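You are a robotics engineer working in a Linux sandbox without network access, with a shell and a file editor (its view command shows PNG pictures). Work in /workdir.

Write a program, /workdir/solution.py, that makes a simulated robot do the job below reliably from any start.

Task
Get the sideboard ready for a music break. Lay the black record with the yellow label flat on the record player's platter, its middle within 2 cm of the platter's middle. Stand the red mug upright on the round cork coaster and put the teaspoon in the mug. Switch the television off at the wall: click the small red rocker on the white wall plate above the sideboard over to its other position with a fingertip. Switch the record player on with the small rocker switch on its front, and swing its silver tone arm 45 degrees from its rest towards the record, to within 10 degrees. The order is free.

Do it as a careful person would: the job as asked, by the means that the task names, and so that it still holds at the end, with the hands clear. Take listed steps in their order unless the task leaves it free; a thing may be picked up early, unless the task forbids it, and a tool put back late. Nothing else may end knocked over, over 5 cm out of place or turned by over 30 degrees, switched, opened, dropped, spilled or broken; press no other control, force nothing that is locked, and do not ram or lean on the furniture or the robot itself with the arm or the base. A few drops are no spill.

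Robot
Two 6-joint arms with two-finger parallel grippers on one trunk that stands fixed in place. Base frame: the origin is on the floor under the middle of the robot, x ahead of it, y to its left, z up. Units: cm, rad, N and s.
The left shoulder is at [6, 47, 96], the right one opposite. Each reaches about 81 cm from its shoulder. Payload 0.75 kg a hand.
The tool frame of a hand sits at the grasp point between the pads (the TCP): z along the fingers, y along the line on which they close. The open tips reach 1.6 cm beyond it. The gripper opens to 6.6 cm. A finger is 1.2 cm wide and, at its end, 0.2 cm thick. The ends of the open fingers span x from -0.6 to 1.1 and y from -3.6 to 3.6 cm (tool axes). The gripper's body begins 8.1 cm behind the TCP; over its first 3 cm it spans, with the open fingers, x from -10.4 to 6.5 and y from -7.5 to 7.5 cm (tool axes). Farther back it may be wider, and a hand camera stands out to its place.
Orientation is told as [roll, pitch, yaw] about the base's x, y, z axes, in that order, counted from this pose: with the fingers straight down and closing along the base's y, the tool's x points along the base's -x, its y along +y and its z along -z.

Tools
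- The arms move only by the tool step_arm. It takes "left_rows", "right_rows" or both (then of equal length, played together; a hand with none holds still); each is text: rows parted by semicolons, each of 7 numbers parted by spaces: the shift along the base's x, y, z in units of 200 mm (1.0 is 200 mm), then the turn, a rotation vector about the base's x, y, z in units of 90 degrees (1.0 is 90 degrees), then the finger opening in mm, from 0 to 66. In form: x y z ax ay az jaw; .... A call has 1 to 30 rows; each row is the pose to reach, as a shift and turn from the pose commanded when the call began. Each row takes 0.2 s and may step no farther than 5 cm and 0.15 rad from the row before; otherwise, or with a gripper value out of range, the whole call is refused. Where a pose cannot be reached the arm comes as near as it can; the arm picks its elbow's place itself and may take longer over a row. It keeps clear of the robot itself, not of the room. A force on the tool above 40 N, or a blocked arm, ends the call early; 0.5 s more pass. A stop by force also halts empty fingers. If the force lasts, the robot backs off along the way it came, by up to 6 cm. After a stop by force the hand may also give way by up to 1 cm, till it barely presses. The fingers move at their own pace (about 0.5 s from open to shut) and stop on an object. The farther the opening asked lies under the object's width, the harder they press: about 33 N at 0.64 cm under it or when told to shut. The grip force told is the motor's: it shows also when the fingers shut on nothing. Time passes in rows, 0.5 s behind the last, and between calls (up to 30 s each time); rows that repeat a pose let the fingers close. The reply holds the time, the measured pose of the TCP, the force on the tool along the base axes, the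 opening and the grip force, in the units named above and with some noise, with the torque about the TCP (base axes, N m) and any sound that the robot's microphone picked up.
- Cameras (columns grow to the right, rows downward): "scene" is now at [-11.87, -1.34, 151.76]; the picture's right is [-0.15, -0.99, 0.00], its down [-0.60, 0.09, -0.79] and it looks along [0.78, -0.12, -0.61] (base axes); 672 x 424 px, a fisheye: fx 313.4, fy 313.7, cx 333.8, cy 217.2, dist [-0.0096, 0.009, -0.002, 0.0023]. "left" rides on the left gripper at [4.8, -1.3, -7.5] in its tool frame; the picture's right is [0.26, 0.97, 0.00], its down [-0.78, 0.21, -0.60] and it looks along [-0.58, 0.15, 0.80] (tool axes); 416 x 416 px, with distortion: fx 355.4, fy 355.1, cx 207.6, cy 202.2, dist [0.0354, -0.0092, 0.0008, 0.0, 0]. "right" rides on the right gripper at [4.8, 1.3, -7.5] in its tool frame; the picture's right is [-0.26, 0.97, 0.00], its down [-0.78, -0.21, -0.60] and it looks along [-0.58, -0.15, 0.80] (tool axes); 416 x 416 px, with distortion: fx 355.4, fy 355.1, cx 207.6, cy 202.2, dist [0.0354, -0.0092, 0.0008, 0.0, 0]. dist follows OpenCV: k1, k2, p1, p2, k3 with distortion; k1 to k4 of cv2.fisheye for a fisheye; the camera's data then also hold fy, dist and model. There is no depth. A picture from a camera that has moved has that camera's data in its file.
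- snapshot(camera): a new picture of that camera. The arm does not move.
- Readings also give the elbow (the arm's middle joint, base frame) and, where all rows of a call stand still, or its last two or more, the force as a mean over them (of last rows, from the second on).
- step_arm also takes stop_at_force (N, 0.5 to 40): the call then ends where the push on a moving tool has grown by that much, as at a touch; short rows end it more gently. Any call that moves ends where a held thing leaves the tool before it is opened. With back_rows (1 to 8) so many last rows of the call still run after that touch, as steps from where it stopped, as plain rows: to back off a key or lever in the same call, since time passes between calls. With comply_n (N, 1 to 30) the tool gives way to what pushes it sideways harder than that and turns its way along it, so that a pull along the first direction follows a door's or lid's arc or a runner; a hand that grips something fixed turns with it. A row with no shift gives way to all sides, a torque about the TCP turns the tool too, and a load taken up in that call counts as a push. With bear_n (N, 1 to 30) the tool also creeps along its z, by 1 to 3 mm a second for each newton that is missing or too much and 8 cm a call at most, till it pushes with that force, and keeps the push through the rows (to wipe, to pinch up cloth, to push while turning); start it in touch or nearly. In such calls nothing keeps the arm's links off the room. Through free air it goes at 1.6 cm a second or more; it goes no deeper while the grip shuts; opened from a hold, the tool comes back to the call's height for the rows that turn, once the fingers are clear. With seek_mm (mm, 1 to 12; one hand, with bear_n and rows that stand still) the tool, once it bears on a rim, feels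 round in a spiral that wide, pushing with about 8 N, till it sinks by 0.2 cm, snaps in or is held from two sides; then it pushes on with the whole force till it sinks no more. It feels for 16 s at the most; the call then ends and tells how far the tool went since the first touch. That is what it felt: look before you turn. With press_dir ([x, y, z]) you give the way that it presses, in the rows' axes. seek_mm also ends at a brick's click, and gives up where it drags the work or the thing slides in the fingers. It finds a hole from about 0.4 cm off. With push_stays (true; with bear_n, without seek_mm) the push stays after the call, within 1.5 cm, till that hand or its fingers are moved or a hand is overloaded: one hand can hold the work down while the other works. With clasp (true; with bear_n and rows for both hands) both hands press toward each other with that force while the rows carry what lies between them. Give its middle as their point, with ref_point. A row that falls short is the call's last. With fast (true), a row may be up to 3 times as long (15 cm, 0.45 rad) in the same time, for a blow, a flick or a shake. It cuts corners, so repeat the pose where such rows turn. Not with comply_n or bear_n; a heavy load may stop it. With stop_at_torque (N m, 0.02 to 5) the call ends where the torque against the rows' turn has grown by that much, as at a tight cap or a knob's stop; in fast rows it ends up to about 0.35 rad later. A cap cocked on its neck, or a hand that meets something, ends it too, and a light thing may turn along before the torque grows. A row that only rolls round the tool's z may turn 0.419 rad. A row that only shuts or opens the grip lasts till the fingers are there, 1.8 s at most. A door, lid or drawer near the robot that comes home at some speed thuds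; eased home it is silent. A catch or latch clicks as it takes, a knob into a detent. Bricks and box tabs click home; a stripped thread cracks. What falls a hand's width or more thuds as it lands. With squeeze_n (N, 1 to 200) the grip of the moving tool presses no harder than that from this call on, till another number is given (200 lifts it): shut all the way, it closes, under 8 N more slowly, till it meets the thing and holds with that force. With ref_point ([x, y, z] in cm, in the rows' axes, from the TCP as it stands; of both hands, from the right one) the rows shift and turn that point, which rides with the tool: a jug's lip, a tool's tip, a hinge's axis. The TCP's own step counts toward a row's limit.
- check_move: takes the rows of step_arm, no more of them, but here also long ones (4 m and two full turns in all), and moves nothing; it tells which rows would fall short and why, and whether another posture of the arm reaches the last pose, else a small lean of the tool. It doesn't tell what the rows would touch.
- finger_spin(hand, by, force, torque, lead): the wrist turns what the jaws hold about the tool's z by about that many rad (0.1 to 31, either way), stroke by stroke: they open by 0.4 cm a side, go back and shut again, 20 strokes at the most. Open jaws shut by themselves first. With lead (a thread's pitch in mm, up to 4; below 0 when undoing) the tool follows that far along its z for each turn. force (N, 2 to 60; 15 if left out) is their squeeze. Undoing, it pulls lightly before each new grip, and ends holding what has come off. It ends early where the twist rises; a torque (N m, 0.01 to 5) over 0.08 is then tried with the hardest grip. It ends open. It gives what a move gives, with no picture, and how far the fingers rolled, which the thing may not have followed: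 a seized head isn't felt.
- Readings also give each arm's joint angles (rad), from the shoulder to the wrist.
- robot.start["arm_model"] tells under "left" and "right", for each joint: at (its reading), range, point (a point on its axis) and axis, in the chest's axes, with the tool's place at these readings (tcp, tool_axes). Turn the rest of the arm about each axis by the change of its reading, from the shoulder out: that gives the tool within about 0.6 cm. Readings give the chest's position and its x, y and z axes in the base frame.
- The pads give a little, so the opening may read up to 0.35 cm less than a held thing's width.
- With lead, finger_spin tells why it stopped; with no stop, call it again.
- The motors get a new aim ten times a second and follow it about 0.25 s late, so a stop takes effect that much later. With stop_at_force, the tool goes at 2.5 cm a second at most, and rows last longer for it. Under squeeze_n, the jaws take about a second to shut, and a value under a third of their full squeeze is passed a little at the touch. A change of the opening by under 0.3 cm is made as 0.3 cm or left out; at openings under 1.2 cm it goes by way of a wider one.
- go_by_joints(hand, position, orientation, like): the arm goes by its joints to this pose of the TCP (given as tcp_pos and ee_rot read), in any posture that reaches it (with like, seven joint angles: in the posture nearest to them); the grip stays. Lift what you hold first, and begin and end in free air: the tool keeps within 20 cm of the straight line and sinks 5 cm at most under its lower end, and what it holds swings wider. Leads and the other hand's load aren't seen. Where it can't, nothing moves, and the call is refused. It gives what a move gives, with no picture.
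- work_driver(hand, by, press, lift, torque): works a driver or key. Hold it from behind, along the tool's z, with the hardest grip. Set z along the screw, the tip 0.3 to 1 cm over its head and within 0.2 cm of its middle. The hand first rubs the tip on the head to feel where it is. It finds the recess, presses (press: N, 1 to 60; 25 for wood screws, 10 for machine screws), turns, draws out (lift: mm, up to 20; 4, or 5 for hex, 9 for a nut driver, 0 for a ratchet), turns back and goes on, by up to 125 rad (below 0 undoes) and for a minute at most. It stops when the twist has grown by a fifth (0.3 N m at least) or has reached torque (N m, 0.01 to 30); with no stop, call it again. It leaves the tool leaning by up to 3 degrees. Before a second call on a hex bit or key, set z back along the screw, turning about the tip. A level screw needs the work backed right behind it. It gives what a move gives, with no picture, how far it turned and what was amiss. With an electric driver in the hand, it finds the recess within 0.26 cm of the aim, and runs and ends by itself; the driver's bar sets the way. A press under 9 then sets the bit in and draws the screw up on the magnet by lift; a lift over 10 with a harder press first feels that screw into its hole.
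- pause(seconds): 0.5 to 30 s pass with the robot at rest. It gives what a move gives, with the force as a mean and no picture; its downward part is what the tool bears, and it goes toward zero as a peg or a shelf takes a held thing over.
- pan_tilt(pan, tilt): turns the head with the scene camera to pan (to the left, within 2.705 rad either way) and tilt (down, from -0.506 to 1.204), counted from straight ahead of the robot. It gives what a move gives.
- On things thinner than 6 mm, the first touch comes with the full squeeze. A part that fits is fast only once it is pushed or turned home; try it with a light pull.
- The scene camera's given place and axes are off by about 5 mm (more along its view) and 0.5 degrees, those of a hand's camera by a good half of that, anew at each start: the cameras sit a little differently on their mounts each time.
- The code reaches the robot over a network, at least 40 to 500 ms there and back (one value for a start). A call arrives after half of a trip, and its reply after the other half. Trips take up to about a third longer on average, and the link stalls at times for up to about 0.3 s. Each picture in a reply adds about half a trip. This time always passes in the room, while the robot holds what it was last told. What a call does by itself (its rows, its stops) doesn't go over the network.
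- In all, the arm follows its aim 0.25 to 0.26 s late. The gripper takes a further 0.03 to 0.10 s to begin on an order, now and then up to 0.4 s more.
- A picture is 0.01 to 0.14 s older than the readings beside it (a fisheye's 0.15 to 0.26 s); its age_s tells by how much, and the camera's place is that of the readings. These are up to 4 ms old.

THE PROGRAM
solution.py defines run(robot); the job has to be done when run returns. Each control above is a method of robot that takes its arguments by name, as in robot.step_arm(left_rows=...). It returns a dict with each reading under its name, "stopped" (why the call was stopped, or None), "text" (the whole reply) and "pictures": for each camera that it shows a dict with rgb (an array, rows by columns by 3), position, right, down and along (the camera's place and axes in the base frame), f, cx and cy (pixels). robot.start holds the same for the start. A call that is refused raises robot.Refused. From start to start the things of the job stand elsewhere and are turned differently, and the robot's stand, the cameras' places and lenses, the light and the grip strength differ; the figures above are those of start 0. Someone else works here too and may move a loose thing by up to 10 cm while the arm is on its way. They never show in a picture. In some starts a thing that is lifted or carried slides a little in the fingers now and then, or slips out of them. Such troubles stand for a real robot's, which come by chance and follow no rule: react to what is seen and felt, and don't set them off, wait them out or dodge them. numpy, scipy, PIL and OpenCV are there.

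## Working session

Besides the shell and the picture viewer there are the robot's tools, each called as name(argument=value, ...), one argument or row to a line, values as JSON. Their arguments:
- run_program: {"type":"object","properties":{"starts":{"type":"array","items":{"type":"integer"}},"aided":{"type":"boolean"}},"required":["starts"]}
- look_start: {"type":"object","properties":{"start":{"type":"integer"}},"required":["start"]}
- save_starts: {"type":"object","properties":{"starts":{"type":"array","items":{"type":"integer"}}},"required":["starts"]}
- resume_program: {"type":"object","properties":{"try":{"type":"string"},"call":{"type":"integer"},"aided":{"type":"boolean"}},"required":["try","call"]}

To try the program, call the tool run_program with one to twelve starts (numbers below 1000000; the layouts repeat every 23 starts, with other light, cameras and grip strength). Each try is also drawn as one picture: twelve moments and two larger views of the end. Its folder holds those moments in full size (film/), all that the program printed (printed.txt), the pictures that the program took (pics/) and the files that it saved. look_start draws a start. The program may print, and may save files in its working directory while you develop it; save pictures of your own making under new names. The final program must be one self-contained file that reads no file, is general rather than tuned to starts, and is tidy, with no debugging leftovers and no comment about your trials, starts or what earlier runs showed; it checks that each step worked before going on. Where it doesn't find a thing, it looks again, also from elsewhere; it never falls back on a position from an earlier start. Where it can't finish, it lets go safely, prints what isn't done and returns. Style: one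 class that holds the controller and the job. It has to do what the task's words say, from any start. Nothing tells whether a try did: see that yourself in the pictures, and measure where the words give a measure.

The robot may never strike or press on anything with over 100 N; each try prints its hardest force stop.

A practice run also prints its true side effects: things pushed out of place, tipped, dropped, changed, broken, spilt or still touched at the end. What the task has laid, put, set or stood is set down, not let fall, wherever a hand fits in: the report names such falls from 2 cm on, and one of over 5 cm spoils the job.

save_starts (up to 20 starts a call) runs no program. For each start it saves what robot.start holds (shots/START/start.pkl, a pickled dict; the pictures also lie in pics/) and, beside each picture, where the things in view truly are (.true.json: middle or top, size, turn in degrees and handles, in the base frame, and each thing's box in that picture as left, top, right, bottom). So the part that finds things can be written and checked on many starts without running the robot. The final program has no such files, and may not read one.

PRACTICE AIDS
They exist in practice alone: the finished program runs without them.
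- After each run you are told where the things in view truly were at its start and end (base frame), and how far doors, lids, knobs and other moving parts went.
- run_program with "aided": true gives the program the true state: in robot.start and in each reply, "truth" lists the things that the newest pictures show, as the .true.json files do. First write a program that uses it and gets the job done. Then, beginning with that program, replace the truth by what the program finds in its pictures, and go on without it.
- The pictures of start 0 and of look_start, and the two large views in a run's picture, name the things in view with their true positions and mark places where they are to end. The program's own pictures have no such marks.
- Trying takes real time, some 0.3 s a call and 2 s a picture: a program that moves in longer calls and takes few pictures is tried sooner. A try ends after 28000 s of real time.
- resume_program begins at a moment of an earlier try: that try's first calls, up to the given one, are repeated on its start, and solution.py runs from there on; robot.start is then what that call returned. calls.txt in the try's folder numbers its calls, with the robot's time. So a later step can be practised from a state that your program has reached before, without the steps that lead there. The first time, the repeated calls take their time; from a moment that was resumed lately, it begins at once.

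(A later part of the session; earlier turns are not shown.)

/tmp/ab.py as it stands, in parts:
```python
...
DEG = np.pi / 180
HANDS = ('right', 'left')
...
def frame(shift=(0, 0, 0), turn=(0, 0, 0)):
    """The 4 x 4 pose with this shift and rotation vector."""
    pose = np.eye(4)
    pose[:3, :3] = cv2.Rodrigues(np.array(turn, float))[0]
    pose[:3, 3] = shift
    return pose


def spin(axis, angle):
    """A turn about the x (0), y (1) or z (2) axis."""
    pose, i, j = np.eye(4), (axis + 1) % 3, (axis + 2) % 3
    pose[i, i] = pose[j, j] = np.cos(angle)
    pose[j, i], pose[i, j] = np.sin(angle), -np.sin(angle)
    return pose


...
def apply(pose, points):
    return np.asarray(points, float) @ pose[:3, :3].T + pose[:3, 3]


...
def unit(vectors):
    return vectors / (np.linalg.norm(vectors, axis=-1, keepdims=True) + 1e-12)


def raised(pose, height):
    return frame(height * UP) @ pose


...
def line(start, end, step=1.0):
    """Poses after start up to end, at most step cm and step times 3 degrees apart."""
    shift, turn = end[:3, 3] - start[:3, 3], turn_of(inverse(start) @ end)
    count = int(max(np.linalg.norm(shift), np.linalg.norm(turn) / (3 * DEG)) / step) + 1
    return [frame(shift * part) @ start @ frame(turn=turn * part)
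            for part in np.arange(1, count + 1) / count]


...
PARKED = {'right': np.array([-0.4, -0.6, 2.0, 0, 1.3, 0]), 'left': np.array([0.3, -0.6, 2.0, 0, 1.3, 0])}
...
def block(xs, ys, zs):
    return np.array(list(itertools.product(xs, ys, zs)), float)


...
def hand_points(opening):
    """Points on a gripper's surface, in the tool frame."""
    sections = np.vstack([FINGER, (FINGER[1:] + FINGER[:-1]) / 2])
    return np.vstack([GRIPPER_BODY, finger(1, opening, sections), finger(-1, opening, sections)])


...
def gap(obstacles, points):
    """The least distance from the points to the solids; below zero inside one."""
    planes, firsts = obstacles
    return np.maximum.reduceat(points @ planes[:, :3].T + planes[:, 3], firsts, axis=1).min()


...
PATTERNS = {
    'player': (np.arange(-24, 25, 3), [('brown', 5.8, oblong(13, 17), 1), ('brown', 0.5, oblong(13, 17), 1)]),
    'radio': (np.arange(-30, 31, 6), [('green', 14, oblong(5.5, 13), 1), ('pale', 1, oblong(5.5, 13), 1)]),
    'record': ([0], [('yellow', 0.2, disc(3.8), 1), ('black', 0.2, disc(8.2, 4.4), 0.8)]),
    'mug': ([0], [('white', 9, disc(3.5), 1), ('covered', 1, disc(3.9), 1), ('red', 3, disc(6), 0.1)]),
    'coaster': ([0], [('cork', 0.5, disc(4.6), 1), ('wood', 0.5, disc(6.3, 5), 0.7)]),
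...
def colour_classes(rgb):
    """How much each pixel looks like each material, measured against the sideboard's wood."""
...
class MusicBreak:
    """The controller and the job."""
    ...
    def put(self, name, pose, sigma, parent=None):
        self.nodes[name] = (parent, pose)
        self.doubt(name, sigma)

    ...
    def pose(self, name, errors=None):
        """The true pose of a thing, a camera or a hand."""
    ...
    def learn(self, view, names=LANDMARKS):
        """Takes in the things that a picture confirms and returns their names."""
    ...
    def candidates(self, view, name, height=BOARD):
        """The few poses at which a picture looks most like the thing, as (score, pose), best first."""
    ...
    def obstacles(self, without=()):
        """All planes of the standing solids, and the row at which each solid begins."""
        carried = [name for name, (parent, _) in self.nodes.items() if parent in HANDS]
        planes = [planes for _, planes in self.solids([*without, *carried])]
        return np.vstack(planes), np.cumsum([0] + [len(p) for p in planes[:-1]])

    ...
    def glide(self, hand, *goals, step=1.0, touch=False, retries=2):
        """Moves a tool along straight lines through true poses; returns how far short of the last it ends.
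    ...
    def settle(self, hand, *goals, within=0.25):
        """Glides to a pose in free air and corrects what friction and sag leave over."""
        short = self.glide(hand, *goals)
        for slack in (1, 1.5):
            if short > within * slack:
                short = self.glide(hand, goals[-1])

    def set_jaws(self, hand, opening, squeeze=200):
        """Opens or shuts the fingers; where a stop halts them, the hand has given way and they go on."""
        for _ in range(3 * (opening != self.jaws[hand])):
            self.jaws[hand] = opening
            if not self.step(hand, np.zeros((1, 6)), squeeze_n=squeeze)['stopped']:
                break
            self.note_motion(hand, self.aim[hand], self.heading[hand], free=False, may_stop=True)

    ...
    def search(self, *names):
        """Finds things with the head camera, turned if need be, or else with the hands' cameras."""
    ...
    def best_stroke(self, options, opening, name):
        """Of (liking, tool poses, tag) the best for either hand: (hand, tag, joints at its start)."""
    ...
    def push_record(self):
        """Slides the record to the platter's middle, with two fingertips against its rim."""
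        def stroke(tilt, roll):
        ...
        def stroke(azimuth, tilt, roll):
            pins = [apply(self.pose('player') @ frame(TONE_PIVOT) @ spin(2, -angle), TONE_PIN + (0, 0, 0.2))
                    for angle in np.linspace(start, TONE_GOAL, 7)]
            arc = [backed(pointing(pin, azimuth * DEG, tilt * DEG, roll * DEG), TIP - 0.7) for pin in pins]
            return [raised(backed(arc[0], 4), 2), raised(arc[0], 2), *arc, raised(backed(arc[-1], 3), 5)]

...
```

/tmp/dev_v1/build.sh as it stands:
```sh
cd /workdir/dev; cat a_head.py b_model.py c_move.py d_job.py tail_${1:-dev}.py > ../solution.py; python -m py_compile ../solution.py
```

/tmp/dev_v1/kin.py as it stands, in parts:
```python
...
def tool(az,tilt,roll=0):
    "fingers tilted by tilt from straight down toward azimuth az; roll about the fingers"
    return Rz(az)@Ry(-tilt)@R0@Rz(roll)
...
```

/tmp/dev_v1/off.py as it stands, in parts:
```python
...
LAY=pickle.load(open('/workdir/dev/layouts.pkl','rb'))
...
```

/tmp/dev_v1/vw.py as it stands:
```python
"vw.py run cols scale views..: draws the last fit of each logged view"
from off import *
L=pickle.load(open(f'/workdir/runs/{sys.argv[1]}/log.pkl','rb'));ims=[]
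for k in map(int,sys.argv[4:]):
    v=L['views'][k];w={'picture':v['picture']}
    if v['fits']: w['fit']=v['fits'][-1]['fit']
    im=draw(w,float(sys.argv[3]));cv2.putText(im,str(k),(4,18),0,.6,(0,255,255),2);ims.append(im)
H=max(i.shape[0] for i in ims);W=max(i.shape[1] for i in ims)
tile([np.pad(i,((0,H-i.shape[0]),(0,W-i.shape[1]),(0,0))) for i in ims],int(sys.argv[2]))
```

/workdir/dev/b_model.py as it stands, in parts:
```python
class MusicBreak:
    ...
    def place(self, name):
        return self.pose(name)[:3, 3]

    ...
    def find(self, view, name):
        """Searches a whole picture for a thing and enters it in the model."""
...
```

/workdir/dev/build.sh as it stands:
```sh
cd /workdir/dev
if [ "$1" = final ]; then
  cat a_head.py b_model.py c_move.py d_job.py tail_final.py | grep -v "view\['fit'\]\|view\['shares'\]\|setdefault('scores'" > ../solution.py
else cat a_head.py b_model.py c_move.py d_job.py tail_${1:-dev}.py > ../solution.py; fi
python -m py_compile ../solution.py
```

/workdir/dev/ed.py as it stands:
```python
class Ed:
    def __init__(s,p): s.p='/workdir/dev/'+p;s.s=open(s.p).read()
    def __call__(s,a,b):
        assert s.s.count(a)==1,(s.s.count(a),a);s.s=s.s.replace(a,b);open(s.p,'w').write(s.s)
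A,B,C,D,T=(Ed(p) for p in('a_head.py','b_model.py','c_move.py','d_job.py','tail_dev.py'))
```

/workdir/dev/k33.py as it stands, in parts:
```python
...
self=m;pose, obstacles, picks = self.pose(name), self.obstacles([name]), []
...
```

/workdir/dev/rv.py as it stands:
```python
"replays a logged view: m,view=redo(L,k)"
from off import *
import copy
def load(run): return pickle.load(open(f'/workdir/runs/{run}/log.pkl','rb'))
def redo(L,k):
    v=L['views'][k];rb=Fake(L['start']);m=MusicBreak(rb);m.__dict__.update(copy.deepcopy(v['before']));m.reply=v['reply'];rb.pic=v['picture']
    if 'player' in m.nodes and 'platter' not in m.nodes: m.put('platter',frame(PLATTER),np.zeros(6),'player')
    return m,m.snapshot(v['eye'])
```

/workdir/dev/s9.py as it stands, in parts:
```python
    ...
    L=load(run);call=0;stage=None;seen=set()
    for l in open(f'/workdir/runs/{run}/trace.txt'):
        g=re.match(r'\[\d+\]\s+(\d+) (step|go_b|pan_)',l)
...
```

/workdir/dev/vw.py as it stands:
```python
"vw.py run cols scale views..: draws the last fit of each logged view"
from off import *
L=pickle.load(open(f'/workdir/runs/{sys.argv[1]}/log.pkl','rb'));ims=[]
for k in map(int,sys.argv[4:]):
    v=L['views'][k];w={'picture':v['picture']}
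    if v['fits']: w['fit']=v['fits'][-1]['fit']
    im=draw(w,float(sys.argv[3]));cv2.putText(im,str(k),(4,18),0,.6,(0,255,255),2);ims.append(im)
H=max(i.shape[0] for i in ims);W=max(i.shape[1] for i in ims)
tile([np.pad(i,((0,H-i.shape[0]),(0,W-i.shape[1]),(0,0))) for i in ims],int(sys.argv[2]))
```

```bash
cd /workdir/dev; export OMP_NUM_THREADS=1 OPENBLAS_NUM_THREADS=1; sh build.sh dev; cat off.py; sed -n 280,330p ../runs/021_start254/trace.txt | cut -c1-150; python vw.py 021_start254 2 1.4 1 31; sh build.sh final; md5sum ../solution.py
```

```text
"offline replay helpers"
import pickle,sys,glob,json,time
src=open('/workdir/dev/a_head.py').read()+open('/workdir/dev/b_model.py').read()+open('/workdir/dev/c_move.py').read()+open('/workdir/dev/d_job.py').read()
open('/tmp/ab.py','w').write(src);exec(compile(src,'/tmp/ab.py','exec'))
np.set_printoptions(precision=2,suppress=True,linewidth=200)
class Fake:
    def __init__(s,start): s.start=start
    def snapshot(s,camera): return {'pictures':{camera:s.pic}}
def draw(view,scale=1):
    im=(255*(view['picture']['rgb'][:,:,::-1]/255)**.75).astype(np.uint8);im=cv2.resize(im,None,fx=scale,fy=scale,interpolation=cv2.INTER_CUBIC)
    if 'fit' in view:
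        px,good,free=view['fit'][:3]
        for u,g,f in zip(px,good,free): cv2.circle(im,tuple(np.round(((u+.5)*scale-.5)*16).astype(int)),14,(0,255,0) if g else (0,0,255) if f else (255,128,0),-1,cv2.LINE_AA,4)
    return im
def tile(ims,cols,out='/workdir/dev/s.png',scale=1):
    ims=ims+[ims[0]*0]*(-len(ims)%cols);cv2.imwrite(out,cv2.resize(np.vstack([np.hstack(ims[i:i+cols]) for i in range(0,len(ims),cols)]),None,fx=scale,fy=scale,interpolation=cv2.INTER_AREA))
LAY=pickle.load(open('/workdir/dev/layouts.pkl','rb'))
TN={'player':'record player','record':'sea songs record','mug':'red mug','coaster':'cork coaster','spoon':'teaspoon','wall plate':'television fused spur switch'}
def err(m,s,n):
    T=LAY[s%23].get(TN[n])
    if T is None or n not in m.nodes: return None
    p=np.array(T['pivot'] if n=='wall plate' else T['centre'][:2]+[T['foot_top_z'][0]]);e=m.place(n)-p
    if n=='spoon': e[2]=wrap(yaw_of(m.pose(n))-(T['yaw']+90)*DEG)/DEG
    if n=='player': e[2]=yaw_of(m.pose(n))/DEG
    return e
RUNS={0:'005_start0',23:'005_start23',46:'005_start46',3:'006_start3',4:'006_start4',5:'006_start5',8:'006_start8'}
def replay(s):
    L=pickle.load(open(f'/workdir/runs/{RUNS[s]}/log.pkl','rb'));rb=Fake(L[0][1]);m=MusicBreak(rb)
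    for n,r in L[1:]:
        if 't' in r: m.take_readings(r)
        if n=='snap':
            (eye,rb.pic),=r['pictures'].items();yield m,eye
def survey(m,v):
    for n in ('player','record','radio','mug','coaster','spoon','wall plate'): m.find(v,n)
    m.put('tone arm',frame(TONE_PIVOT),np.zeros(6),'player');m.put('player rocker',frame(PLAYER_ROCKER),[.1,.1,.1,0,ROCKER_THROW,0],'player')
    m.put('jar',m.pose('record'),np.zeros(6))
[211] >> search spoon
[214]   86 pan_ r [ 56.72 -20.64  97.  ] jaw 6.58 F [13.8, 6.0, -2.8] 
[216]   87 go_b r [ 30.76 -56.86 111.57] jaw 6.58 F [9.4, -3.8, 7.1] 
[216] view 47 scene {'player': 1.0, 'player rocker': 1.0, 'wall rocker': 1.0, 'record': 0.76} z2 0 ok
[216] find 47 spoon True score 0.28 [ 47.5 -66.   69. ] 120
[220]   88 go_b r [ 42.12 -57.97  87.94] jaw 6.58 F [3.4, -2.7, 6.2] 
[220] view 48 right {'spoon': 0.19} z2 1 NONE
[220] view 48 right {'spoon': 0.2} z2 3 NONE
[220] find 48 spoon False score 0.14
[220] >> search spoon
[223]   89 pan_ r [ 41.98 -58.    87.67] jaw 6.58 F [1.4, -1.2, 6.0] 
[225]   90 go_b r [ 30.87 -56.94 111.46] jaw 6.58 F [1.9, 1.3, -9.5] 
[225] view 49 scene {'player': 1.0, 'player rocker': 1.0, 'wall rocker': 1.0, 'record': 0.78} z2 0 ok
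[225] find 49 spoon True score 0.35 [ 46.  -20.5  69. ] 15
[229]   91 go_b r [ 38.04 -25.96  87.89] jaw 6.58 F [2.6, 0.0, 6.5] 
[229] view 50 right {} z2 0 NONE
[229] view 50 right {'spoon': 0.79} z2 1 ok
[229] find 50 spoon True score 0.78 [ 46.39 -20.72  69.  ] 15
[229] >> pick spoon right
[237]   92 go_b r [ 42.36 -21.84  75.5 ] jaw 6.58 F [-10.1, -9.1, 5.5] 
[237] view 51 right {'spoon': 0.8} z2 0 ok
[238]   93 step r [ 42.52 -21.7   75.48] jaw 3.18 F [-12.4, -10.7, 3.2] 
[240]   94 step r [ 42.24 -21.97  71.97] jaw 3.18 F [-11.1, -7.0, 6.3] 
[240]    glide err [-0.09 -0.02 -0.03] rot 0.6
[240] >> in_sight right spoon
[240] view 52 right {'spoon': 0.83} z2 1 ok
[240] << in_sight True
[242]   95 step r [ 42.45 -21.84  70.79] jaw 3.2 F [-13.5, -9.1, 12.2] 
[242]    glide err [0.1  0.11 0.29] rot 0.4
[243]   96 step r [ 42.61 -21.79  70.87] jaw 3.18 F [-10.5, -5.9, 4.4] 
[243]    glide err [0.16 0.04 0.08] rot 0.3
[244]   97 step r [ 42.79 -21.73  70.91] jaw 1.1 F [-8.1, -6.0, 3.3] 
[245]   98 step r [ 42.34 -22.02  73.32] jaw 1.1 F [12.9, 9.3, -10.5] 
[245]    glide err [-0.02 -0.07 -0.18] rot 0.4
[245] >> holds right
[245] >> in_sight right spoon
[245] view 53 right {'spoon': 0.96} z2 0 ok
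[245] << in_sight True
[245] << holds True
[245] >> set_down spoon mug right
[253]   99 step r [ 54.67 -32.89  78.41] jaw 1.1 F [22.2, 12.3, -7.5] 
[259]   100 step r [ 58.   -24.64  91.65] jaw 1.1 F [12.5, 11.0, -7.8] 
[260]   101 step r [ 57.72 -24.33  92.46] jaw 1.1 F [12.5, 10.3, -9.2] 
[260]    glide err [-0.05 -0.1   0.28] rot 0.5
[261]   102 step r [ 57.82 -24.28  92.28] jaw 1.1 F [-11.7, -10.2, 4.2] 
[261]    glide err [ 0.05 -0.05  0.1 ] rot 0.3
[261] >> spoon_has_slid right
[261] << spoon_has_slid False
[261] >> holds right
[261] >> in_sight right spoon
[261] view 55 right {'spoon': 0.92} z2 1 ok
e433efcdfa25fe6606ac7687188e2cbf  ../solution.py
```

View /workdir/dev/s.png

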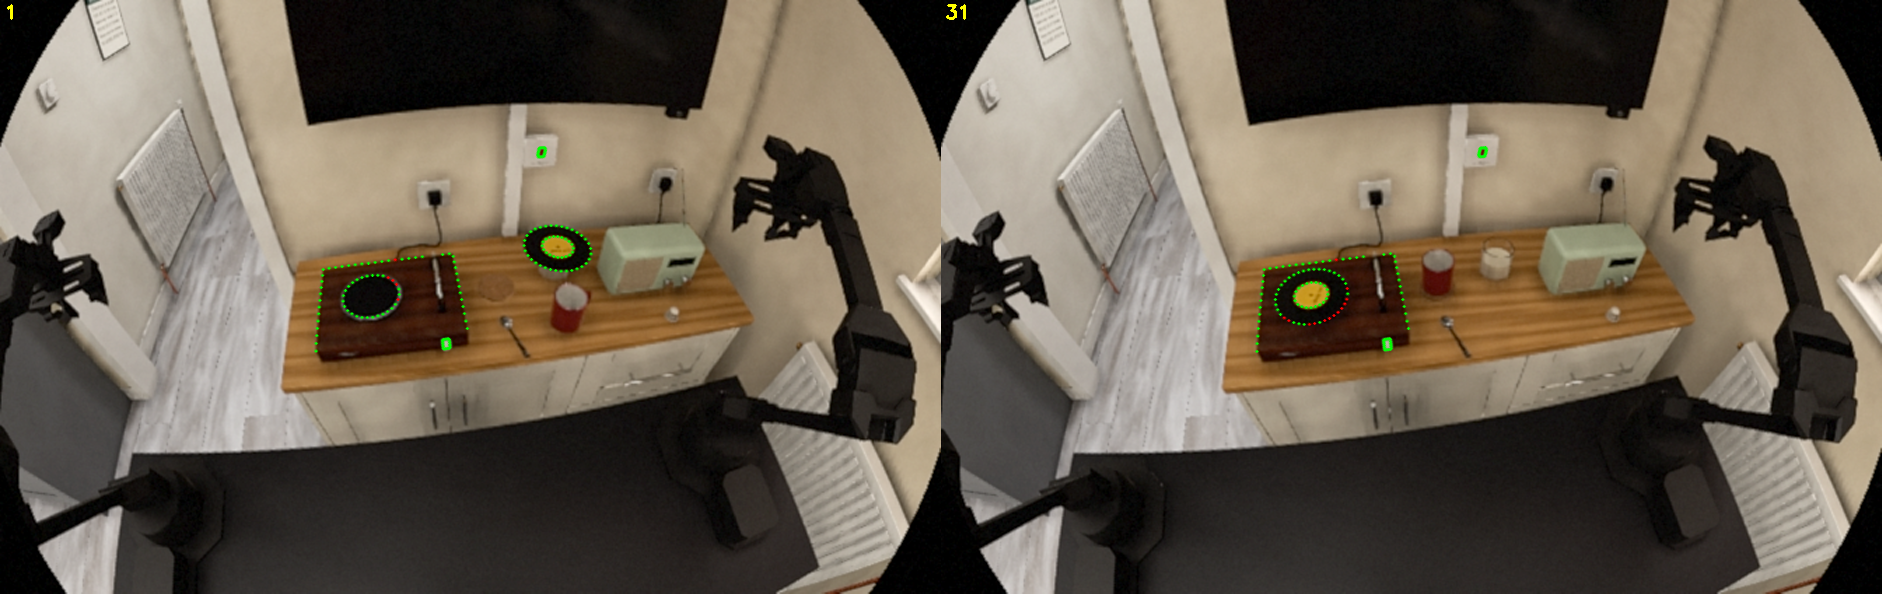

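```bash
cd /workdir/dev; export OMP_NUM_THREADS=1 OPENBLAS_NUM_THREADS=1; nproc; ls ../runs/*/log.pkl | wc -l; cat ck.py | head -30; python - <<'E'
from rv import *
L=load('021_start254')
print(L.keys(), len(L['views']))
v=L['views'][1]; print(v.keys(), [k for k in v['reply']])
print([t for t in v['reply'].get('truth',[]) if 'spoon' in t['name']] if isinstance(v['reply'].get('truth'),list) else type(v['reply'].get('truth')))
print(LAY[1].get('teaspoon'))
E
```

```text
1
81
"ck.py prefix: last true state seen in aided runs"
from rv import *
for f in sorted(glob.glob(f'/workdir/runs/{sys.argv[1]}*')):
    L=load(f.split('/')[-1]);T={};T0={}
    for r in [L['start']]+[x[2] for x in L['log']]:
        for t in r.get('truth',[]): T[t['name']]=t;T0.setdefault(t['name'],t)
    c=lambda n:np.array(T[n].get('centre') or T[n]['top']);mg=T['red mug'];body=c('red mug')[:2]-1.65*np.array([np.cos(mg['yaw']*DEG),np.sin(mg['yaw']*DEG)])
    ang=lambda n:[v for k,v in T[n].items() if 'now' in k or 'angle' in k or k=='at'] if n in T else None
    moved=[(n,np.linalg.norm(c(n)-T0[n]['centre']).round(1)) for n in T if n in('jar candle','radio','house blend capsule','record player','cork coaster') and np.linalg.norm(c(n)-T0[n]['centre'])>.3]
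    print(f[-12:],'rec %.1f'%np.linalg.norm((c('sea songs record')-c('record player platter'))[:2]),'mug %.1f'%np.linalg.norm(body-c('cork coaster')[:2]),'spoon %.1f z%.1f'%(np.linalg.norm(c('teaspoon')[:2]-body),c('teaspoon')[2]),*[ang(n) for n in('television fused spur switch','record player switch','tone arm')],moved)
if sys.argv[2:]: print(T['tone arm'])
dict_keys(['start', 'log', 'views', 'end']) 71
dict_keys(['eye', 'picture', 'fits', 'reply', 'before']) ['stopped', 'text', 't', 'left_tcp_pos', 'left_ee_rot', 'left_ft_force', 'left_ft_torque', 'left_gripper_width', 'left_grasp_force', 'left_joint angles', 'left_elbow', 'right_tcp_pos', 'right_ee_rot', 'right_ft_force', 'right_ft_torque', 'right_gripper_width', 'right_grasp_force', 'right_joint angles', 'right_elbow', 'chest position', 'chest axes', 'head pan, tilt', 'truth']
[{'name': 'teaspoon', 'centre': [45.6, -20.9, 69.3], 'size': [2.4, 13.0, 0.7], 'yaw': -75.0, 'tilt': 0, 'foot_top_z': [69.0, 69.7]}]
{'name': 'teaspoon', 'centre': [45.6, -20.9, 69.3], 'size': [2.4, 13.0, 0.7], 'yaw': -75.0, 'tilt': 0, 'foot_top_z': [69.0, 69.7], 'box': [351, 221, 374, 252]}
```

```bash
cd /workdir/dev; export OMP_NUM_THREADS=1 OPENBLAS_NUM_THREADS=1; cat > sp1.py <<'E'
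"collects head-camera views with the spoon lying on the board"
from rv import *
out=[]
for f in sorted(glob.glob('/workdir/runs/*/log.pkl')):
    run=f.split('/')[-2];s=int(run.split('start')[1].split('_')[0])
    try: L=load(run)
    except Exception as e: print(run,e);continue
    if not isinstance(L,dict) or 'views' not in L: continue
    n=0
    for k,v in enumerate(L['views']):
        if v['eye']!='scene' or 'before' not in v or 'player' not in v['before']['nodes']: continue
        b=v['before']
        if any(b['held'].values()) or max(abs(b['joints'][h]-PARKED[h]).max() for h in HANDS)>.1: continue
        tr=[t for t in v['reply'].get('truth',[]) if t['name']=='teaspoon']
        T=tr[0] if tr else LAY[s%23]['teaspoon'] if k<3 else None
        if T is None or T['centre'][2]>70: continue
        out.append(dict(run=run,k=k,v={x:v[x] for x in('eye','picture','reply','before')},start=L['start'] ,T=T));n+=1
        if n==2: break
for o in out: o['start']={**o['start'],'pictures':{e:{**p,'rgb':None} for e,p in o['start']['pictures'].items()}}
pickle.dump(out,open('sp.pkl','wb'));print(len(out))
E
python sp1.py
cat > sp2.py <<'E'
from rv import *
D=pickle.load(open('sp.pkl','rb'))
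def views():
    for o in D:
        m,v=redo(dict(start=o['start'],views=[o['v']]),0);m.learn(v);yield o,m,v
if __name__=='__main__':
    for o,m,v in views():
        c=m.candidates(v,'spoon');t=np.array(o['T']['centre'][:2])
        print(o['run'],o['k'],t,' '.join(('*' if np.linalg.norm(p[:2,3]-t)<3.5 else '')+'%.2f'%s for s,p in c))
E
python sp2.py | awk '{printf "%s | ", $0; if (NR%2==0) print ""}' | sed 's/  */ /g; s/_start/_/g'
```

```text
70
015_200 25 [ 46.1 -27.2] *0.64 0.27 0.23 | 015_201 27 [ 46.5 -16.3] *0.63 0.25 0.24 | 
015_205 26 [ 44.6 -20.7] *0.36 0.26 0.24 | 015_206 26 [ 47.3 -23.1] *0.92 0.27 0.26 | 
015_206 31 [ 42. -30.1] *0.77 0.27 0.25 | 015_207 23 [ 40.6 -33. ] *0.72 0.25 0.23 | 
015_207 24 [ 40.6 -33. ] *0.72 0.27 0.26 | 015_208 26 [ 45.6 -20.9] 0.28 0.26 *0.25 | 
015_208 28 [ 45.6 -20.9] 0.27 0.25 0.25 | 015_209 17 [44.4 -7.4] *0.80 0.23 0.22 | 
015_209 21 [44.4 -7.4] *0.82 0.23 0.22 | 015_211 28 [ 44.6 -27.3] *0.73 0.26 0.26 | 
016_201 1 [ 46.5 -16.3] *0.52 0.27 0.26 | 016_207 1 [ 40.6 -33. ] *0.70 0.28 0.23 | 
016_209 1 [44.4 -7.4] *0.37 0.21 0.20 | 016_209 18 [44.4 -7.4] *0.79 0.23 0.22 | 
016_210 1 [ 44.8 -25.1] *0.56 0.20 0.20 | 017_118 1 [ 44.8 -25.1] *0.60 0.22 0.21 | 
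017_202 1 [ 40.2 -19.2] *0.39 0.26 0.24 | 017_212 1 [ 40.9 -35.1] *0.71 0.26 0.23 | 
017_213 1 [ 45.8 -26.6] 0.27 *0.25 0.24 | 017_213 27 [ 45.8 -26.6] *0.32 0.28 0.23 | 
017_214 1 [ 45.8 -29.2] *0.74 0.26 0.23 | 017_215 1 [ 40.5 -30.7] *0.40 0.25 0.22 | 
017_216 1 [ 45.3 -13.6] *0.83 0.28 0.25 | 017_217 1 [ 47.6 -24.4] *0.48 0.24 0.22 | 
017_218 1 [ 38.3 -26.5] 0.21 0.21 *0.21 | 017_218 25 [ 38.3 -26.5] 0.26 0.25 0.23 | 
017_219 1 [ 44.3 -21.1] *0.50 0.26 0.24 | 017_220 1 [ 45.4 -24.9] *0.46 0.30 0.26 | 
017_220 25 [ 45.4 -24.9] *0.86 0.29 0.29 | 017_232 1 [44.4 -7.4] *0.39 0.23 0.23 | 
017_232 20 [44.4 -7.4] *0.83 0.24 0.23 | 018_217 1 [ 47.6 -24.4] *0.48 0.24 0.23 | 
018_221 1 [ 48.1 -16. ] *0.73 0.26 0.23 | 018_222 1 [ 43. -31.4] *0.31 0.26 0.24 | 
018_223 1 [ 46.1 -27.2] *0.53 0.22 0.21 | 018_224 1 [ 46.5 -16.3] *0.52 0.26 0.24 | 
018_226 1 [ 40.3 -16.5] *0.28 0.27 0.24 | 018_227 1 [ 44.7 -22.4] *0.47 0.30 0.25 | 
018_228 1 [ 44.6 -20.7] 0.27 *0.27 0.22 | 018_228 39 [ 44.6 -20.7] *0.43 0.27 0.24 | 
018_229 1 [ 47.3 -23.1] 0.27 0.25 0.20 | 018_229 29 [ 47.3 -23.1] *0.91 0.29 0.26 | 
018_230 1 [ 40.6 -33. ] *0.62 0.31 0.27 | 018_231 1 [ 45.6 -20.9] 0.30 *0.27 0.24 | 
018_231 34 [ 45.6 -20.9] 0.30 *0.26 0.25 | 018_234 1 [ 44.8 -27.3] *0.48 0.29 0.26 | 
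019_223 1 [ 46.1 -27.2] *0.38 0.22 0.21 | 019_228 1 [ 44.6 -20.7] *0.27 0.27 0.22 | 
019_231 1 [ 45.6 -20.9] 0.30 *0.27 0.24 | 019_231 27 [ 45.6 -20.9] 0.30 0.24 *0.24 | 
019_234 1 [ 44.8 -27.3] *0.53 0.28 0.26 | 019_235 1 [ 40.9 -35.1] *0.54 0.30 0.25 | 
019_236 1 [ 45.8 -26.6] 0.32 0.25 *0.25 | 019_236 27 [ 45.8 -26.6] *0.44 0.29 0.28 | 
019_237 1 [ 45.8 -29.2] *0.71 0.26 0.19 | 019_238 1 [ 40.5 -30.7] *0.70 0.27 0.23 | 
019_239 1 [ 45.3 -13.6] *0.82 0.26 0.25 | 019_240 1 [ 47.6 -24.4] *0.39 0.23 0.22 | 
019_241 1 [ 38.3 -26.5] *0.38 0.22 0.21 | 019_241 39 [ 38.3 -26.5] *0.37 0.25 0.24 | 
019_242 1 [ 44.3 -21.1] *0.73 0.26 0.24 | 019_242 29 [ 44.3 -21.1] *0.51 0.28 0.24 | 
021_244 1 [ 48.1 -16. ] *0.72 0.27 0.24 | 021_247 1 [ 46.5 -16.3] *0.49 0.25 0.25 | 
021_247 37 [ 52. -11.6] *0.74 0.25 0.24 | 021_250 1 [ 44.7 -22.4] *0.41 0.25 0.25 | 
021_254 1 [ 45.6 -20.9] 0.27 0.26 0.18 | 021_254 31 [ 45.6 -20.9] 0.27 0.25 0.23 | 
```

```bash
cd /workdir/dev; export OMP_NUM_THREADS=1 OPENBLAS_NUM_THREADS=1; cat > sp3.py <<'E'
from sp2 import *
import off
V=list(views())
P0=PATTERNS['spoon']
def test(label,make,pat=None):
    rows=[]
    for o,m,v in V:
        v['classes']=colour_classes(v['rgb']);make(v)
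        off.PATTERNS['spoon']=pat or P0
        c=m.candidates(v,'spoon');t=np.array(o['T']['centre'][:2])
        tr=[s for s,p in c if np.linalg.norm(p[:2,3]-t)<3.5];fa=[s for s,p in c if np.linalg.norm(p[:2,3]-t)>=3.5]
        rows.append((max(tr or [0]),max(fa or [0])))
    r=np.array(rows);print(label,'true pct',np.percentile(r[:,0],[0,5,25,50]),'false',np.percentile(r[:,1],[50,95,100]),'first',(r[:,0]>r[:,1]).sum(),'/',len(r),'min ratio %.2f'%(r[:,0]/(r[:,1]+1e-3)).min(),flush=True)
def warm(v):
    w=v['rgb'][...,0]-v['rgb'][...,2];return w,np.median(w[v['classes']['bare']>0])
def glob_(a,b):
    def f(v):
        w,u=warm(v);v['classes']['metal']=np.maximum(v['classes']['metal'],np.clip((1-w/u-a)/b,0,1)).astype(np.float32)
    return f
def hat(a,b,k):
    def f(v):
        w,u=warm(v);c=cv2.morphologyEx(w,cv2.MORPH_CLOSE,np.ones((k,k)));v['classes']['metal']=np.clip(((c-w)/u-a)/b,0,1).astype(np.float32)
    return f
if __name__=='__main__':
    test('now',lambda v:None)
    test('glob',glob_(.1,.4))
    test('hat11',hat(.1,.4,11))
    test('hat15',hat(.1,.4,15))
E
time python sp3.py
```

```text
now true pct [0.   0.   0.33 0.49] false [0.26 0.3  0.32] first 56 / 70 min ratio 0.00
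glob true pct [0.58 0.7  0.78 0.83] false [0.45 0.54 0.55] first 70 / 70 min ratio 1.27
hat11 true pct [0.38 0.68 0.79 0.82] false [0.2  0.24 0.26] first 70 / 70 min ratio 2.73
hat15 true pct [0.51 0.75 0.86 0.89] false [0.24 0.3  0.32] first 70 / 70 min ratio 2.41
real	3m52.604s
user	3m50.405s
sys	0m2.132s
```

```bash
cd /workdir/dev; export OMP_NUM_THREADS=1 OPENBLAS_NUM_THREADS=1; mkdir -p old8; cp a_head.py b_model.py c_move.py d_job.py tail_dev.py old8/; cat > e44.py <<'E'
from ed import *
A("""    classes = {'bare': bare,""","""    metal = np.clip(-yellowness / 0.16 - 0.15, 0, 1) * (redness < 0.03)
    streak = cv2.morphologyEx(red - blue, cv2.MORPH_BLACKHAT, np.ones((13, 13))) / usual[4]     # bright or dark, not wood
    classes = {'bare': bare,""")
A("""               'metal': np.clip(-yellowness / 0.16 - 0.15, 0, 1) * (redness < 0.03)}""",
"""               'metal': metal, 'cutlery': np.maximum(metal, np.clip(2.5 * streak - 0.25, 0, 1))}""")
A("""              (green - blue) / np.maximum(red - blue, 5)]""","""              (green - blue) / np.maximum(red - blue, 5), red - blue]""")
A("[70, 0.2, 0.36, 0.5]","[70, 0.2, 0.36, 0.5, 70]")
A("*[t - u for t, u in zip(traits[1:], usual[1:])]","*[t - u for t, u in zip(traits[1:4], usual[1:4])]")
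A("('metal', 0.3, spots","('cutlery', 0.3, spots")
A("('metal', 0.5, spots","('cutlery', 0.5, spots")
E
python e44.py; cat > sp4.py <<'E'
from sp3 import *
test('max',lambda v:None)
# hand views: first inspection of the spoon in aided runs
rows=[]
for f in sorted(glob.glob('/workdir/runs/0(19|21)*/log.pkl'.replace('(19|21)','[12][189]'))):
    run=f.split('/')[-2];L=load(run)
    ks=[int(l.split()[2]) for l in open(f'/workdir/runs/{run}/trace.txt') if ' find ' in l and 'spoon' in l]
    for k in ks:
        v=L['views'][k]
        if v['eye']=='scene': continue
        tr=[t for r in (v['reply'],) for t in r.get('truth',[]) if t['name']=='teaspoon']
        m,w=redo(L,k);m.learn(w);ok=m.find(w,'spoon')
        old=[l.split()[4:7:2] for l in open(f'/workdir/runs/{run}/trace.txt') if f' find {k} spoon' in l][0]
        print(run[:3],run[9:],k,old,ok,'%.2f'%w.get('scores',{}).get('spoon',0),(m.place('spoon')[:2]-tr[0]['centre'][:2]).round(1) if ok and tr else '',flush=True)
E
time python sp4.py
```

```text
max true pct [0.46 0.78 0.86 0.89] false [0.27 0.31 0.32] first 70 / 70 min ratio 1.66
011 17 25 ['True', '0.93'] True 0.93 
011 2 45 ['True', '0.77'] True 0.78 
011 2 52 ['True', '0.99'] True 0.98 
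018 217 26 ['True', '0.88'] True 0.88 [0.1 0.2]
018 221 28 ['True', '0.86'] True 0.86 [0.8 0.3]
018 222 28 ['True', '0.82'] True 0.82 [0.4 0.1]Traceback (most recent call last):
  File "/workdir/dev/sp4.py", line 7, in <module>
    ks=[int(l.split()[2]) for l in open(f'/workdir/runs/{run}/trace.txt') if ' find ' in l and 'spoon' in l]
        ~~~^^^^^^^^^^^^^^
ValueError: invalid literal for int() with base 10: "RuntimeError('cannot"

real	1m29.754s
user	1m25.970s
sys	0m3.558s
```

```bash
cd /workdir/dev; export OMP_NUM_THREADS=1 OPENBLAS_NUM_THREADS=1; sed -i "s/if ' find ' in l and 'spoon' in l\]/if '] find ' in l and 'spoon' in l]/; s/^test('max'.*//" sp4.py; time python sp4.py | awk '{printf "%s | ", $0; if (NR%2==0) print ""}' | tr -d "',"
```

```text
011 17 25 [True 0.93] True 0.93  | 011 2 45 [True 0.77] True 0.78  | 
011 2 52 [True 0.99] True 0.98  | 018 217 26 [True 0.88] True 0.88 [0.1 0.2] | 
018 221 28 [True 0.86] True 0.86 [0.8 0.3] | 018 222 28 [True 0.82] True 0.82 [0.4 0.1] | 
018 223 33 [True 0.83] True 0.83 [0.1 0.3] | 018 223 43 [False 0.16] False 0.16  | 
018 223 45 [False 0.14] False 0.14  | 018 223 47 [False 0.16] False 0.16  | 
018 223 49 [False 0.15] False 0.16  | 018 223 53 [False 0.13] False 0.14  | 
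018 223 54 [False 0.12] False 0.12  | 018 223 55 [False 0.00] False 0.00  | 
018 223 59 [False 0.13] False 0.13  | 018 223 61 [False 0.15] False 0.17  | 
018 223 63 [False 0.18] False 0.18  | 018 223 65 [False 0.15] False 0.15  | 
018 223 67 [False 0.23] False 0.23  | 018 223 71 [False 0.16] False 0.16  | 
018 223 72 [False 0.15] False 0.15  | 018 223 73 [False 0.15] False 0.16  | 
018 223 83 [False 0.15] False 0.15  | 018 223 85 [False 0.12] False 0.12  | 
018 223 87 [False 0.15] False 0.15  | 018 223 89 [False 0.17] False 0.17  | 
018 223 93 [False 0.16] False 0.16  | 018 223 97 [False 0.17] False 0.19  | 
018 223 98 [False 0.13] False 0.13  | 018 223 99 [False 0.15] False 0.15  | 
018 224 28 [True 0.91] True 0.91 [ 0.5 -0.3] | 018 226 28 [True 0.93] True 0.93 [ 0.3 -0.1] | 
018 227 28 [True 0.77] True 0.78 [ 0.7 -0.3] | 018 228 38 [False 0.14] False 0.14  | 
018 228 40 [True 0.87] True 0.87 [ 0.4 -0.2] | 018 229 28 [False 0.17] False 0.17  | 
018 229 30 [True 0.84] True 0.84 [ 0.  -0.1] | 018 230 34 [True 0.85] True 0.86 [1.  0.5] | 
018 231 33 [False 0.12] False 0.12  | 018 231 35 [False 0.18] False 0.18  | 
018 231 37 [True 0.76] True 0.76 [ 0.  -0.4] | 018 234 78 [True 0.88] True 0.88 [0.6 0.5] | 
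019 223 27 [True 0.89] True 0.89 [-0.  -0.1] | 019 228 28 [True 0.91] True 0.92 [1.4 0.3] | 
019 231 26 [False 0.15] False 0.15  | 019 231 28 [False 0.17] False 0.17  | 
019 231 30 [True 0.81] True 0.81 [-0.  -0.4] | 019 234 26 [True 0.90] True 0.90 [0.1 0.5] | 
019 235 28 [True 0.97] True 0.97 [-0.2 -0.4] | 019 236 26 [False 0.17] False 0.17  | 
019 236 28 [True 0.78] True 0.78 [ 0.5 -0. ] | 019 237 28 [True 0.94] True 0.95 [0.8 0.3] | 
019 238 29 [True 0.94] True 0.94 [0.3 0.4] | 019 239 28 [True 0.91] True 0.91 [0.7 0.2] | 
019 240 29 [True 0.87] True 0.87 [ 0.2 -0.2] | 019 241 32 [True 0.75] True 0.75 [0.2 0.1] | 
019 241 35 [True 0.70] True 0.70 [ 0.2 -0.1] | 019 241 38 [False 0.30] True 0.71 [0.1 0.1] | 
019 241 40 [True 0.79] True 0.79 [ 0.1 -0.2] | 019 242 28 [True 0.89] True 0.89 [0.3 0.4] | 
019 242 37 [True 0.98] True 0.98 [0.2 0.4] | 019 242 40 [True 0.71] True 0.71 [0.4 0.5] | 
021 244 31 [True 0.95] True 0.94 [1.4 0.1] | 021 247 31 [True 0.93] True 0.93 [ 0.  -0.7] | 
021 247 38 [True 0.73] True 0.74 [ 0.4 -0.4] | 021 247 47 [True 0.86] True 0.86 [ 0.2 -0.6] | 
021 250 29 [True 0.79] True 0.79 [ 0.7 -0.2] | 021 254 30 [False 0.17] False 0.17  | 
021 254 32 [False 0.13] False 0.13  | 021 254 34 [False 0.14] False 0.14  | 
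021 254 36 [False 0.13] False 0.14  | 021 254 38 [False 0.18] False 0.18  | 
021 254 42 [False 0.14] False 0.16  | 021 254 43 [False 0.12] False 0.13  | 
021 254 44 [False 0.13] False 0.13  | 021 254 48 [False 0.14] False 0.14  | 
021 254 50 [True 0.78] True 0.79 [0.8 0.2] | 
real	1m55.123s
user	1m51.870s
sys	0m2.559s
```

```bash
cd /workdir/dev; python - <<'E'
import glob,re
for f in sorted(glob.glob('/workdir/runs/0[12]*/trace.txt')):
    run=f.split('/')[-2]
    if run[:3]<'017': continue
    L=open(f).read().split('\n')
    for i,l in enumerate(L):
        if '>> set_down record' in l:
            seg=[]
            for x in L[i+1:]:
                if '>> lay_record' in x: break
                seg.append(x)
            r=[j for j,x in enumerate(seg) if re.search(r'jaw (2\.[89]|3\.0)',x)]
            if not r: print(run,'none');continue
            g=lambda x:re.sub(' +',' ',x.split('err')[1].split('rot')[0]) if 'err' in x else '?'
            j=r[0];nx=[x for x in L[i+len(seg):i+len(seg)+16] if 'push_record' in x]
            print(run[:3],run[9:],'jaw',seg[j-2].split('jaw')[1].split()[0],g(seg[j-1]),g(seg[j+2]),'PUSH' if nx else '')
E
```

```text
017 118 jaw 0.38  [0.34 0.53 1.74]   [ 0.06 -0.02 -0.06]  
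017 202 jaw 0.72  [0.28 0.68 1.8 ]   [0.06 0.16 0.43]  
017 212 jaw 0.48  [0.14 0.53 1.34]   [-0.02 0.07 0.03]  
017 213 jaw 0.78  [0.25 0.43 1.71]   [0.12 0.06 0.26]  PUSH
017 214 jaw 0.36  [0.27 0.3 1.51]   [-0.05 -0.1 -0.06]  
017 215 jaw 0.56  [0.17 0.24 1.03]   [0.16 0.04 0.22]  
017 216 jaw 0.76  [0.19 0.55 1.44]   [0.07 0.03 0.05]  
017 217 jaw 0.39  [0.07 0.43 1.55]   [ 0.04 -0.14 0.04]  PUSH
017 218 jaw 0.41  [0.26 0.46 1.59]   [0.03 0.03 0.13]  
017 219 jaw 0.9  [0.13 0.46 1.22]   [0.09 0.21 0.43]  
017 220 jaw 0.71  [0.09 0.57 1.12]   [ 0.01 -0.12 -0.09]  
017 232 jaw 0.55  [ 0.34 -0.09 0.75]   [-0.14 -0.07 0.09]  
018 217 jaw 0.41  [0.17 0.27 1.45]   [ 0.02 -0.03 0.21]  
018 221 jaw 0.5  [0.18 0.62 1.68]   [0.03 0.16 0.28]  
018 222 jaw 0.7  [0.25 0.54 1.77]   [-0.03 -0.15 -0.02]  PUSH
018 223 jaw 0.42  [0.06 0.45 1.36]   [-0.03 -0.04 -0.08]  
018 224 jaw 0.62  [0.01 0.64 1.26]   [0.06 0.07 0.04]  PUSH
018 226 jaw 0.57  [-0.03 0.81 1.73]   [-0.3 0.11 -0.21]  PUSH
018 227 jaw 0.75  [0.17 0.52 1.34]   [ 0.07 -0.11 0.11]  PUSH
018 228 jaw 0.74  [0.1 0.75 2.02]   [ 0.19 -0.02 0.1 ]  PUSH
018 229 jaw 0.42  [0.2 0.58 1.66]   [-0.14 0.1 -0.04]  PUSH
018 230 jaw 0.72  [0.08 0.38 1.47]   [0.04 0.11 0.3 ]  
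018 231 jaw 0.58  [0.22 0.51 1.41]   [-0.07 -0.08 -0.1 ]  PUSH
018 234 jaw 0.6  [0.13 0.43 1.3 ]   [0.02 0.06 0.13]  
019 223 jaw 0.4  [-0.09 0.37 0.73]   [-0.15 0.16 0.03]  
019 228 jaw 0.7  [0.27 0.37 1.47]   [ 0.18 -0.12 0.06]  PUSH
019 231 jaw 0.58  [0.23 0.38 1.31]   [ 0.04 -0.04 -0.11]  
019 234 jaw 0.61  [0.09 0.59 1.69]   [ 0.11 -0.01 0.17]  
019 235 jaw 0.48  [0.16 0.54 1.57]   [-0.06 0.12 0.09]  
019 236 jaw 0.4  [0.27 0.29 1.41]   [ 0.03 -0.09 0.17]  
019 237 jaw 0.5  [0.17 0.37 1.06]   [-0.02 -0.04 -0.12]  
019 238 jaw 0.78  [0.09 0.31 1.26]   [-0.01 0.06 0.3 ]  
019 239 jaw 0.51  [0.33 0.47 1.74]   [-0. 0.02 0.18]  
019 240 jaw 0.47  [0.18 0.4 1.7 ]   [ 0.08 -0.01 0. ]  
019 241 jaw 0.5  [0.18 0.21 1.1 ]   [ 0.16 -0.03 0.07]  
019 242 jaw 0.45  [0.26 0.33 1.4 ]   [ 0.17 -0.06 0.18]  
021 244 jaw 0.64  [0.22 0.72 1.72]   [0.42 0.62 2.04]  PUSH
021 247 jaw 0.7  [0.08 0.38 1.25]   [0.02 0.06 0.36]  PUSH
021 250 jaw 0.47  [0.4 0.08 1.25]   [ 0.14 -0.05 0.19]  
021 254 jaw 0.65  [0.06 0.46 1.02]   [-0.06 0.02 0.05]  PUSH
```

```bash
cd /workdir/dev; export OMP_NUM_THREADS=1 OPENBLAS_NUM_THREADS=1; cat > e45.py <<'E'
from ed import *
A('''def pointing(place''','''def backed_level(pose, distance):
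    return frame(-distance * unit(pose[:3, 2] * (1, 1, 0))) @ pose


def pointing(place''')
C("back = frame(-4 * unit(tool[:3, 2] * (1, 1, 0))) @ raised(tool, 0.2)","back = backed_level(raised(tool, 0.2), 4)")
D('''        if support == 'platter':                # the lower finger sinks away from under the rim
            self.glide(hand, end, step=0.5, touch=True)
''','''        for back in (0, 1, 1.8) if support == 'platter' else ():     # the lower finger has to sink past the platter's edge
            if self.glide(hand, backed_level(end, back), step=0.5, touch=True) < 1:
                break
''')
D('''        for y in (-37, -57, -17, 3) if 'player' in self.nodes and 'wall plate' in self.nodes else ():
            target = apply(self.pose('player'), (0, y, 0))
''','''        sweep = block((-8, 6), (-37, -57, -17, 3), [0]) if 'player' in self.nodes and 'wall plate' in self.nodes else ()
        for spot in sweep:
            target = apply(self.pose('player'), spot)
''')
D('''        def stroke(tilt, roll):
            goal = self.place('platter')
            start = np.r_[self.place('record')[:2], goal[2]]
            azimuth = np.arctan2(goal[1] - start[1], goal[0] - start[0])
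''','''        def stroke(tilt, roll, skew):
            middle = self.place('platter')
            start = np.r_[self.place('record')[:2], middle[2]]
            azimuth = np.arctan2(middle[1] - start[1], middle[0] - start[0]) + skew * DEG
            ahead = spin(2, azimuth)[:3, 0]
            goal = start + (middle - start) @ ahead * ahead
''')
D("behind = frame(start - 1.3 * spin(2, azimuth)[:3, 0]) @ touching","behind = frame(start - 1.3 * ahead) @ touching")
D('''        ways = itertools.product(range(-45, 66, 10), (0, 180))
        hand, way = self.best_stroke([(0, stroke(*way), way) for way in ways], 4.0, 'record')
        _, above, behind, end = stroke(*way)
        self.set_jaws(hand, 4.0)
        self.settle(hand, above, behind)
''','''        def liking(way):
            """Best is a push straight to the middle, with the fingertips clear of the tone arm."""
            above, behind, end = stroke(*way)[1:]
            room = min(gap(tone_arm, apply(pose, hand_points(4.0))) for pose in line(above, behind) + line(behind, end))
            return 4 * min(room, 0.6) - 0.025 * abs(way[2])

        tone_arm = self.obstacles(set(self.nodes) - {'tone arm'})
        ways = itertools.product(range(-45, 66, 10), (0, 180), (0, 25, -25, 50, -50))
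        hand, way = self.best_stroke([(liking(way), stroke(*way), way) for way in ways], 4.0, 'record')
        _, above, behind, end = stroke(*way)
        self.set_jaws(hand, 4.0)
        self.settle(hand, above)
        if self.glide(hand, behind, step=0.6, touch=True) > 0.9:
            raise RuntimeError('something is in the way at the record')
        self.settle(hand, behind)
''')
E
python e45.py; cat > pr1.py <<'E'
"push planner: record at many offsets"
from rv import *
L=load(sys.argv[1]);k=[int(l.split()[2]) for l in open(f'/workdir/runs/{sys.argv[1]}/trace.txt') if '] find ' in l and 'record True' in l]
class Stop(Exception): pass
m,v=redo(L,int(sys.argv[2]));m.learn(v)
def bs(options,opening,name):
    t=time.time();m.use=lambda h:None;m.travel=lambda h,j:None;m.look=lambda h:None
    hand,way=MusicBreak.best_stroke(m,options,opening,name)
    raise Stop(f"{hand[0]} {way} lik {[o[0] for o in options if o[2]==way][0]:.1f} {time.time()-t:.1f}s")
m.best_stroke=bs
for r in (1.5,3,5,6.5):
    out=[]
    for a in range(0,360,45):
        m.put('record',frame(r*spin(2,a*DEG)[:3,0])@m.pose('platter'),np.zeros(6))
        try: m.push_record()
        except (Stop,RuntimeError) as e: out.append(f'{a}:{e}')
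    print(r,' | '.join(out),flush=True)
E
grep -n "find .* record" ../runs/021_start244/trace.txt | head -5; python pr1.py 021_start244 15
```

```text
10:[6] find 0 record True score 1.00 [ 60.73 -31.34  79.01] 0
35:[34] find 10 record True score 1.00 [ 60.83 -31.27  78.48] 0
88:[78] find 17 record True score 0.97 [52.99 10.98 76.81] 0
109:[96] find 19 record True score 0.96 [52.85 10.9  77.08] 0
126:[110] find 21 record True score 0.75 [53.51 14.94 77.12] 0
1.5 0:l (-35, 0, 0) lik 2.4 0.2s | 45:l (-15, 0, 0) lik 2.4 0.4s | 90:l (5, 0, 0) lik 2.4 0.5s | 135:l (5, 0, 0) lik 2.4 0.6s | 180:l (5, 0, 0) lik 2.4 0.6s | 225:l (-15, 0, 0) lik 2.4 0.6s | 270:l (-35, 0, 0) lik 2.4 0.4s | 315:l (-35, 180, 0) lik 2.4 0.2s
3 0:l (-35, 0, 0) lik 2.4 0.1s | 45:l (-25, 0, 0) lik 2.4 0.4s | 90:l (5, 0, 0) lik 2.4 0.4s | 135:l (5, 0, 0) lik 2.4 0.6s | 180:l (5, 0, 0) lik 2.4 0.6s | 225:l (-25, 0, 0) lik 2.4 0.6s | 270:l (-35, 0, 0) lik 2.4 0.2s | 315:l (-35, 180, 0) lik 2.4 0.1s
5 0:l (-45, 180, 0) lik 2.4 0.1s | 45:l (-25, 0, 0) lik 2.4 0.2s | 90:l (5, 0, 0) lik 2.4 0.4s | 135:l (5, 0, 0) lik 2.4 0.4s | 180:l (5, 0, 0) lik 2.4 0.5s | 225:l (5, 0, -25) lik 1.8 0.4s | 270:l (-15, 180, -50) lik 1.1 0.2s | 315:l (-45, 180, 0) lik 2.4 0.1s
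6.5 0:cannot reach the record | 45:l (-25, 0, 0) lik 2.4 0.2s | 90:l (5, 0, 0) lik 2.4 0.4s | 135:l (5, 0, 0) lik 2.4 0.4s | 180:l (5, 0, 0) lik 2.4 0.4s | 225:l (5, 0, -25) lik 1.8 0.4s | 270:l (15, 0, -50) lik -3.4 0.1s | 315:cannot reach the record
```

```bash
cd /workdir/dev; sh build.sh dev
```

```text
(no output)
```

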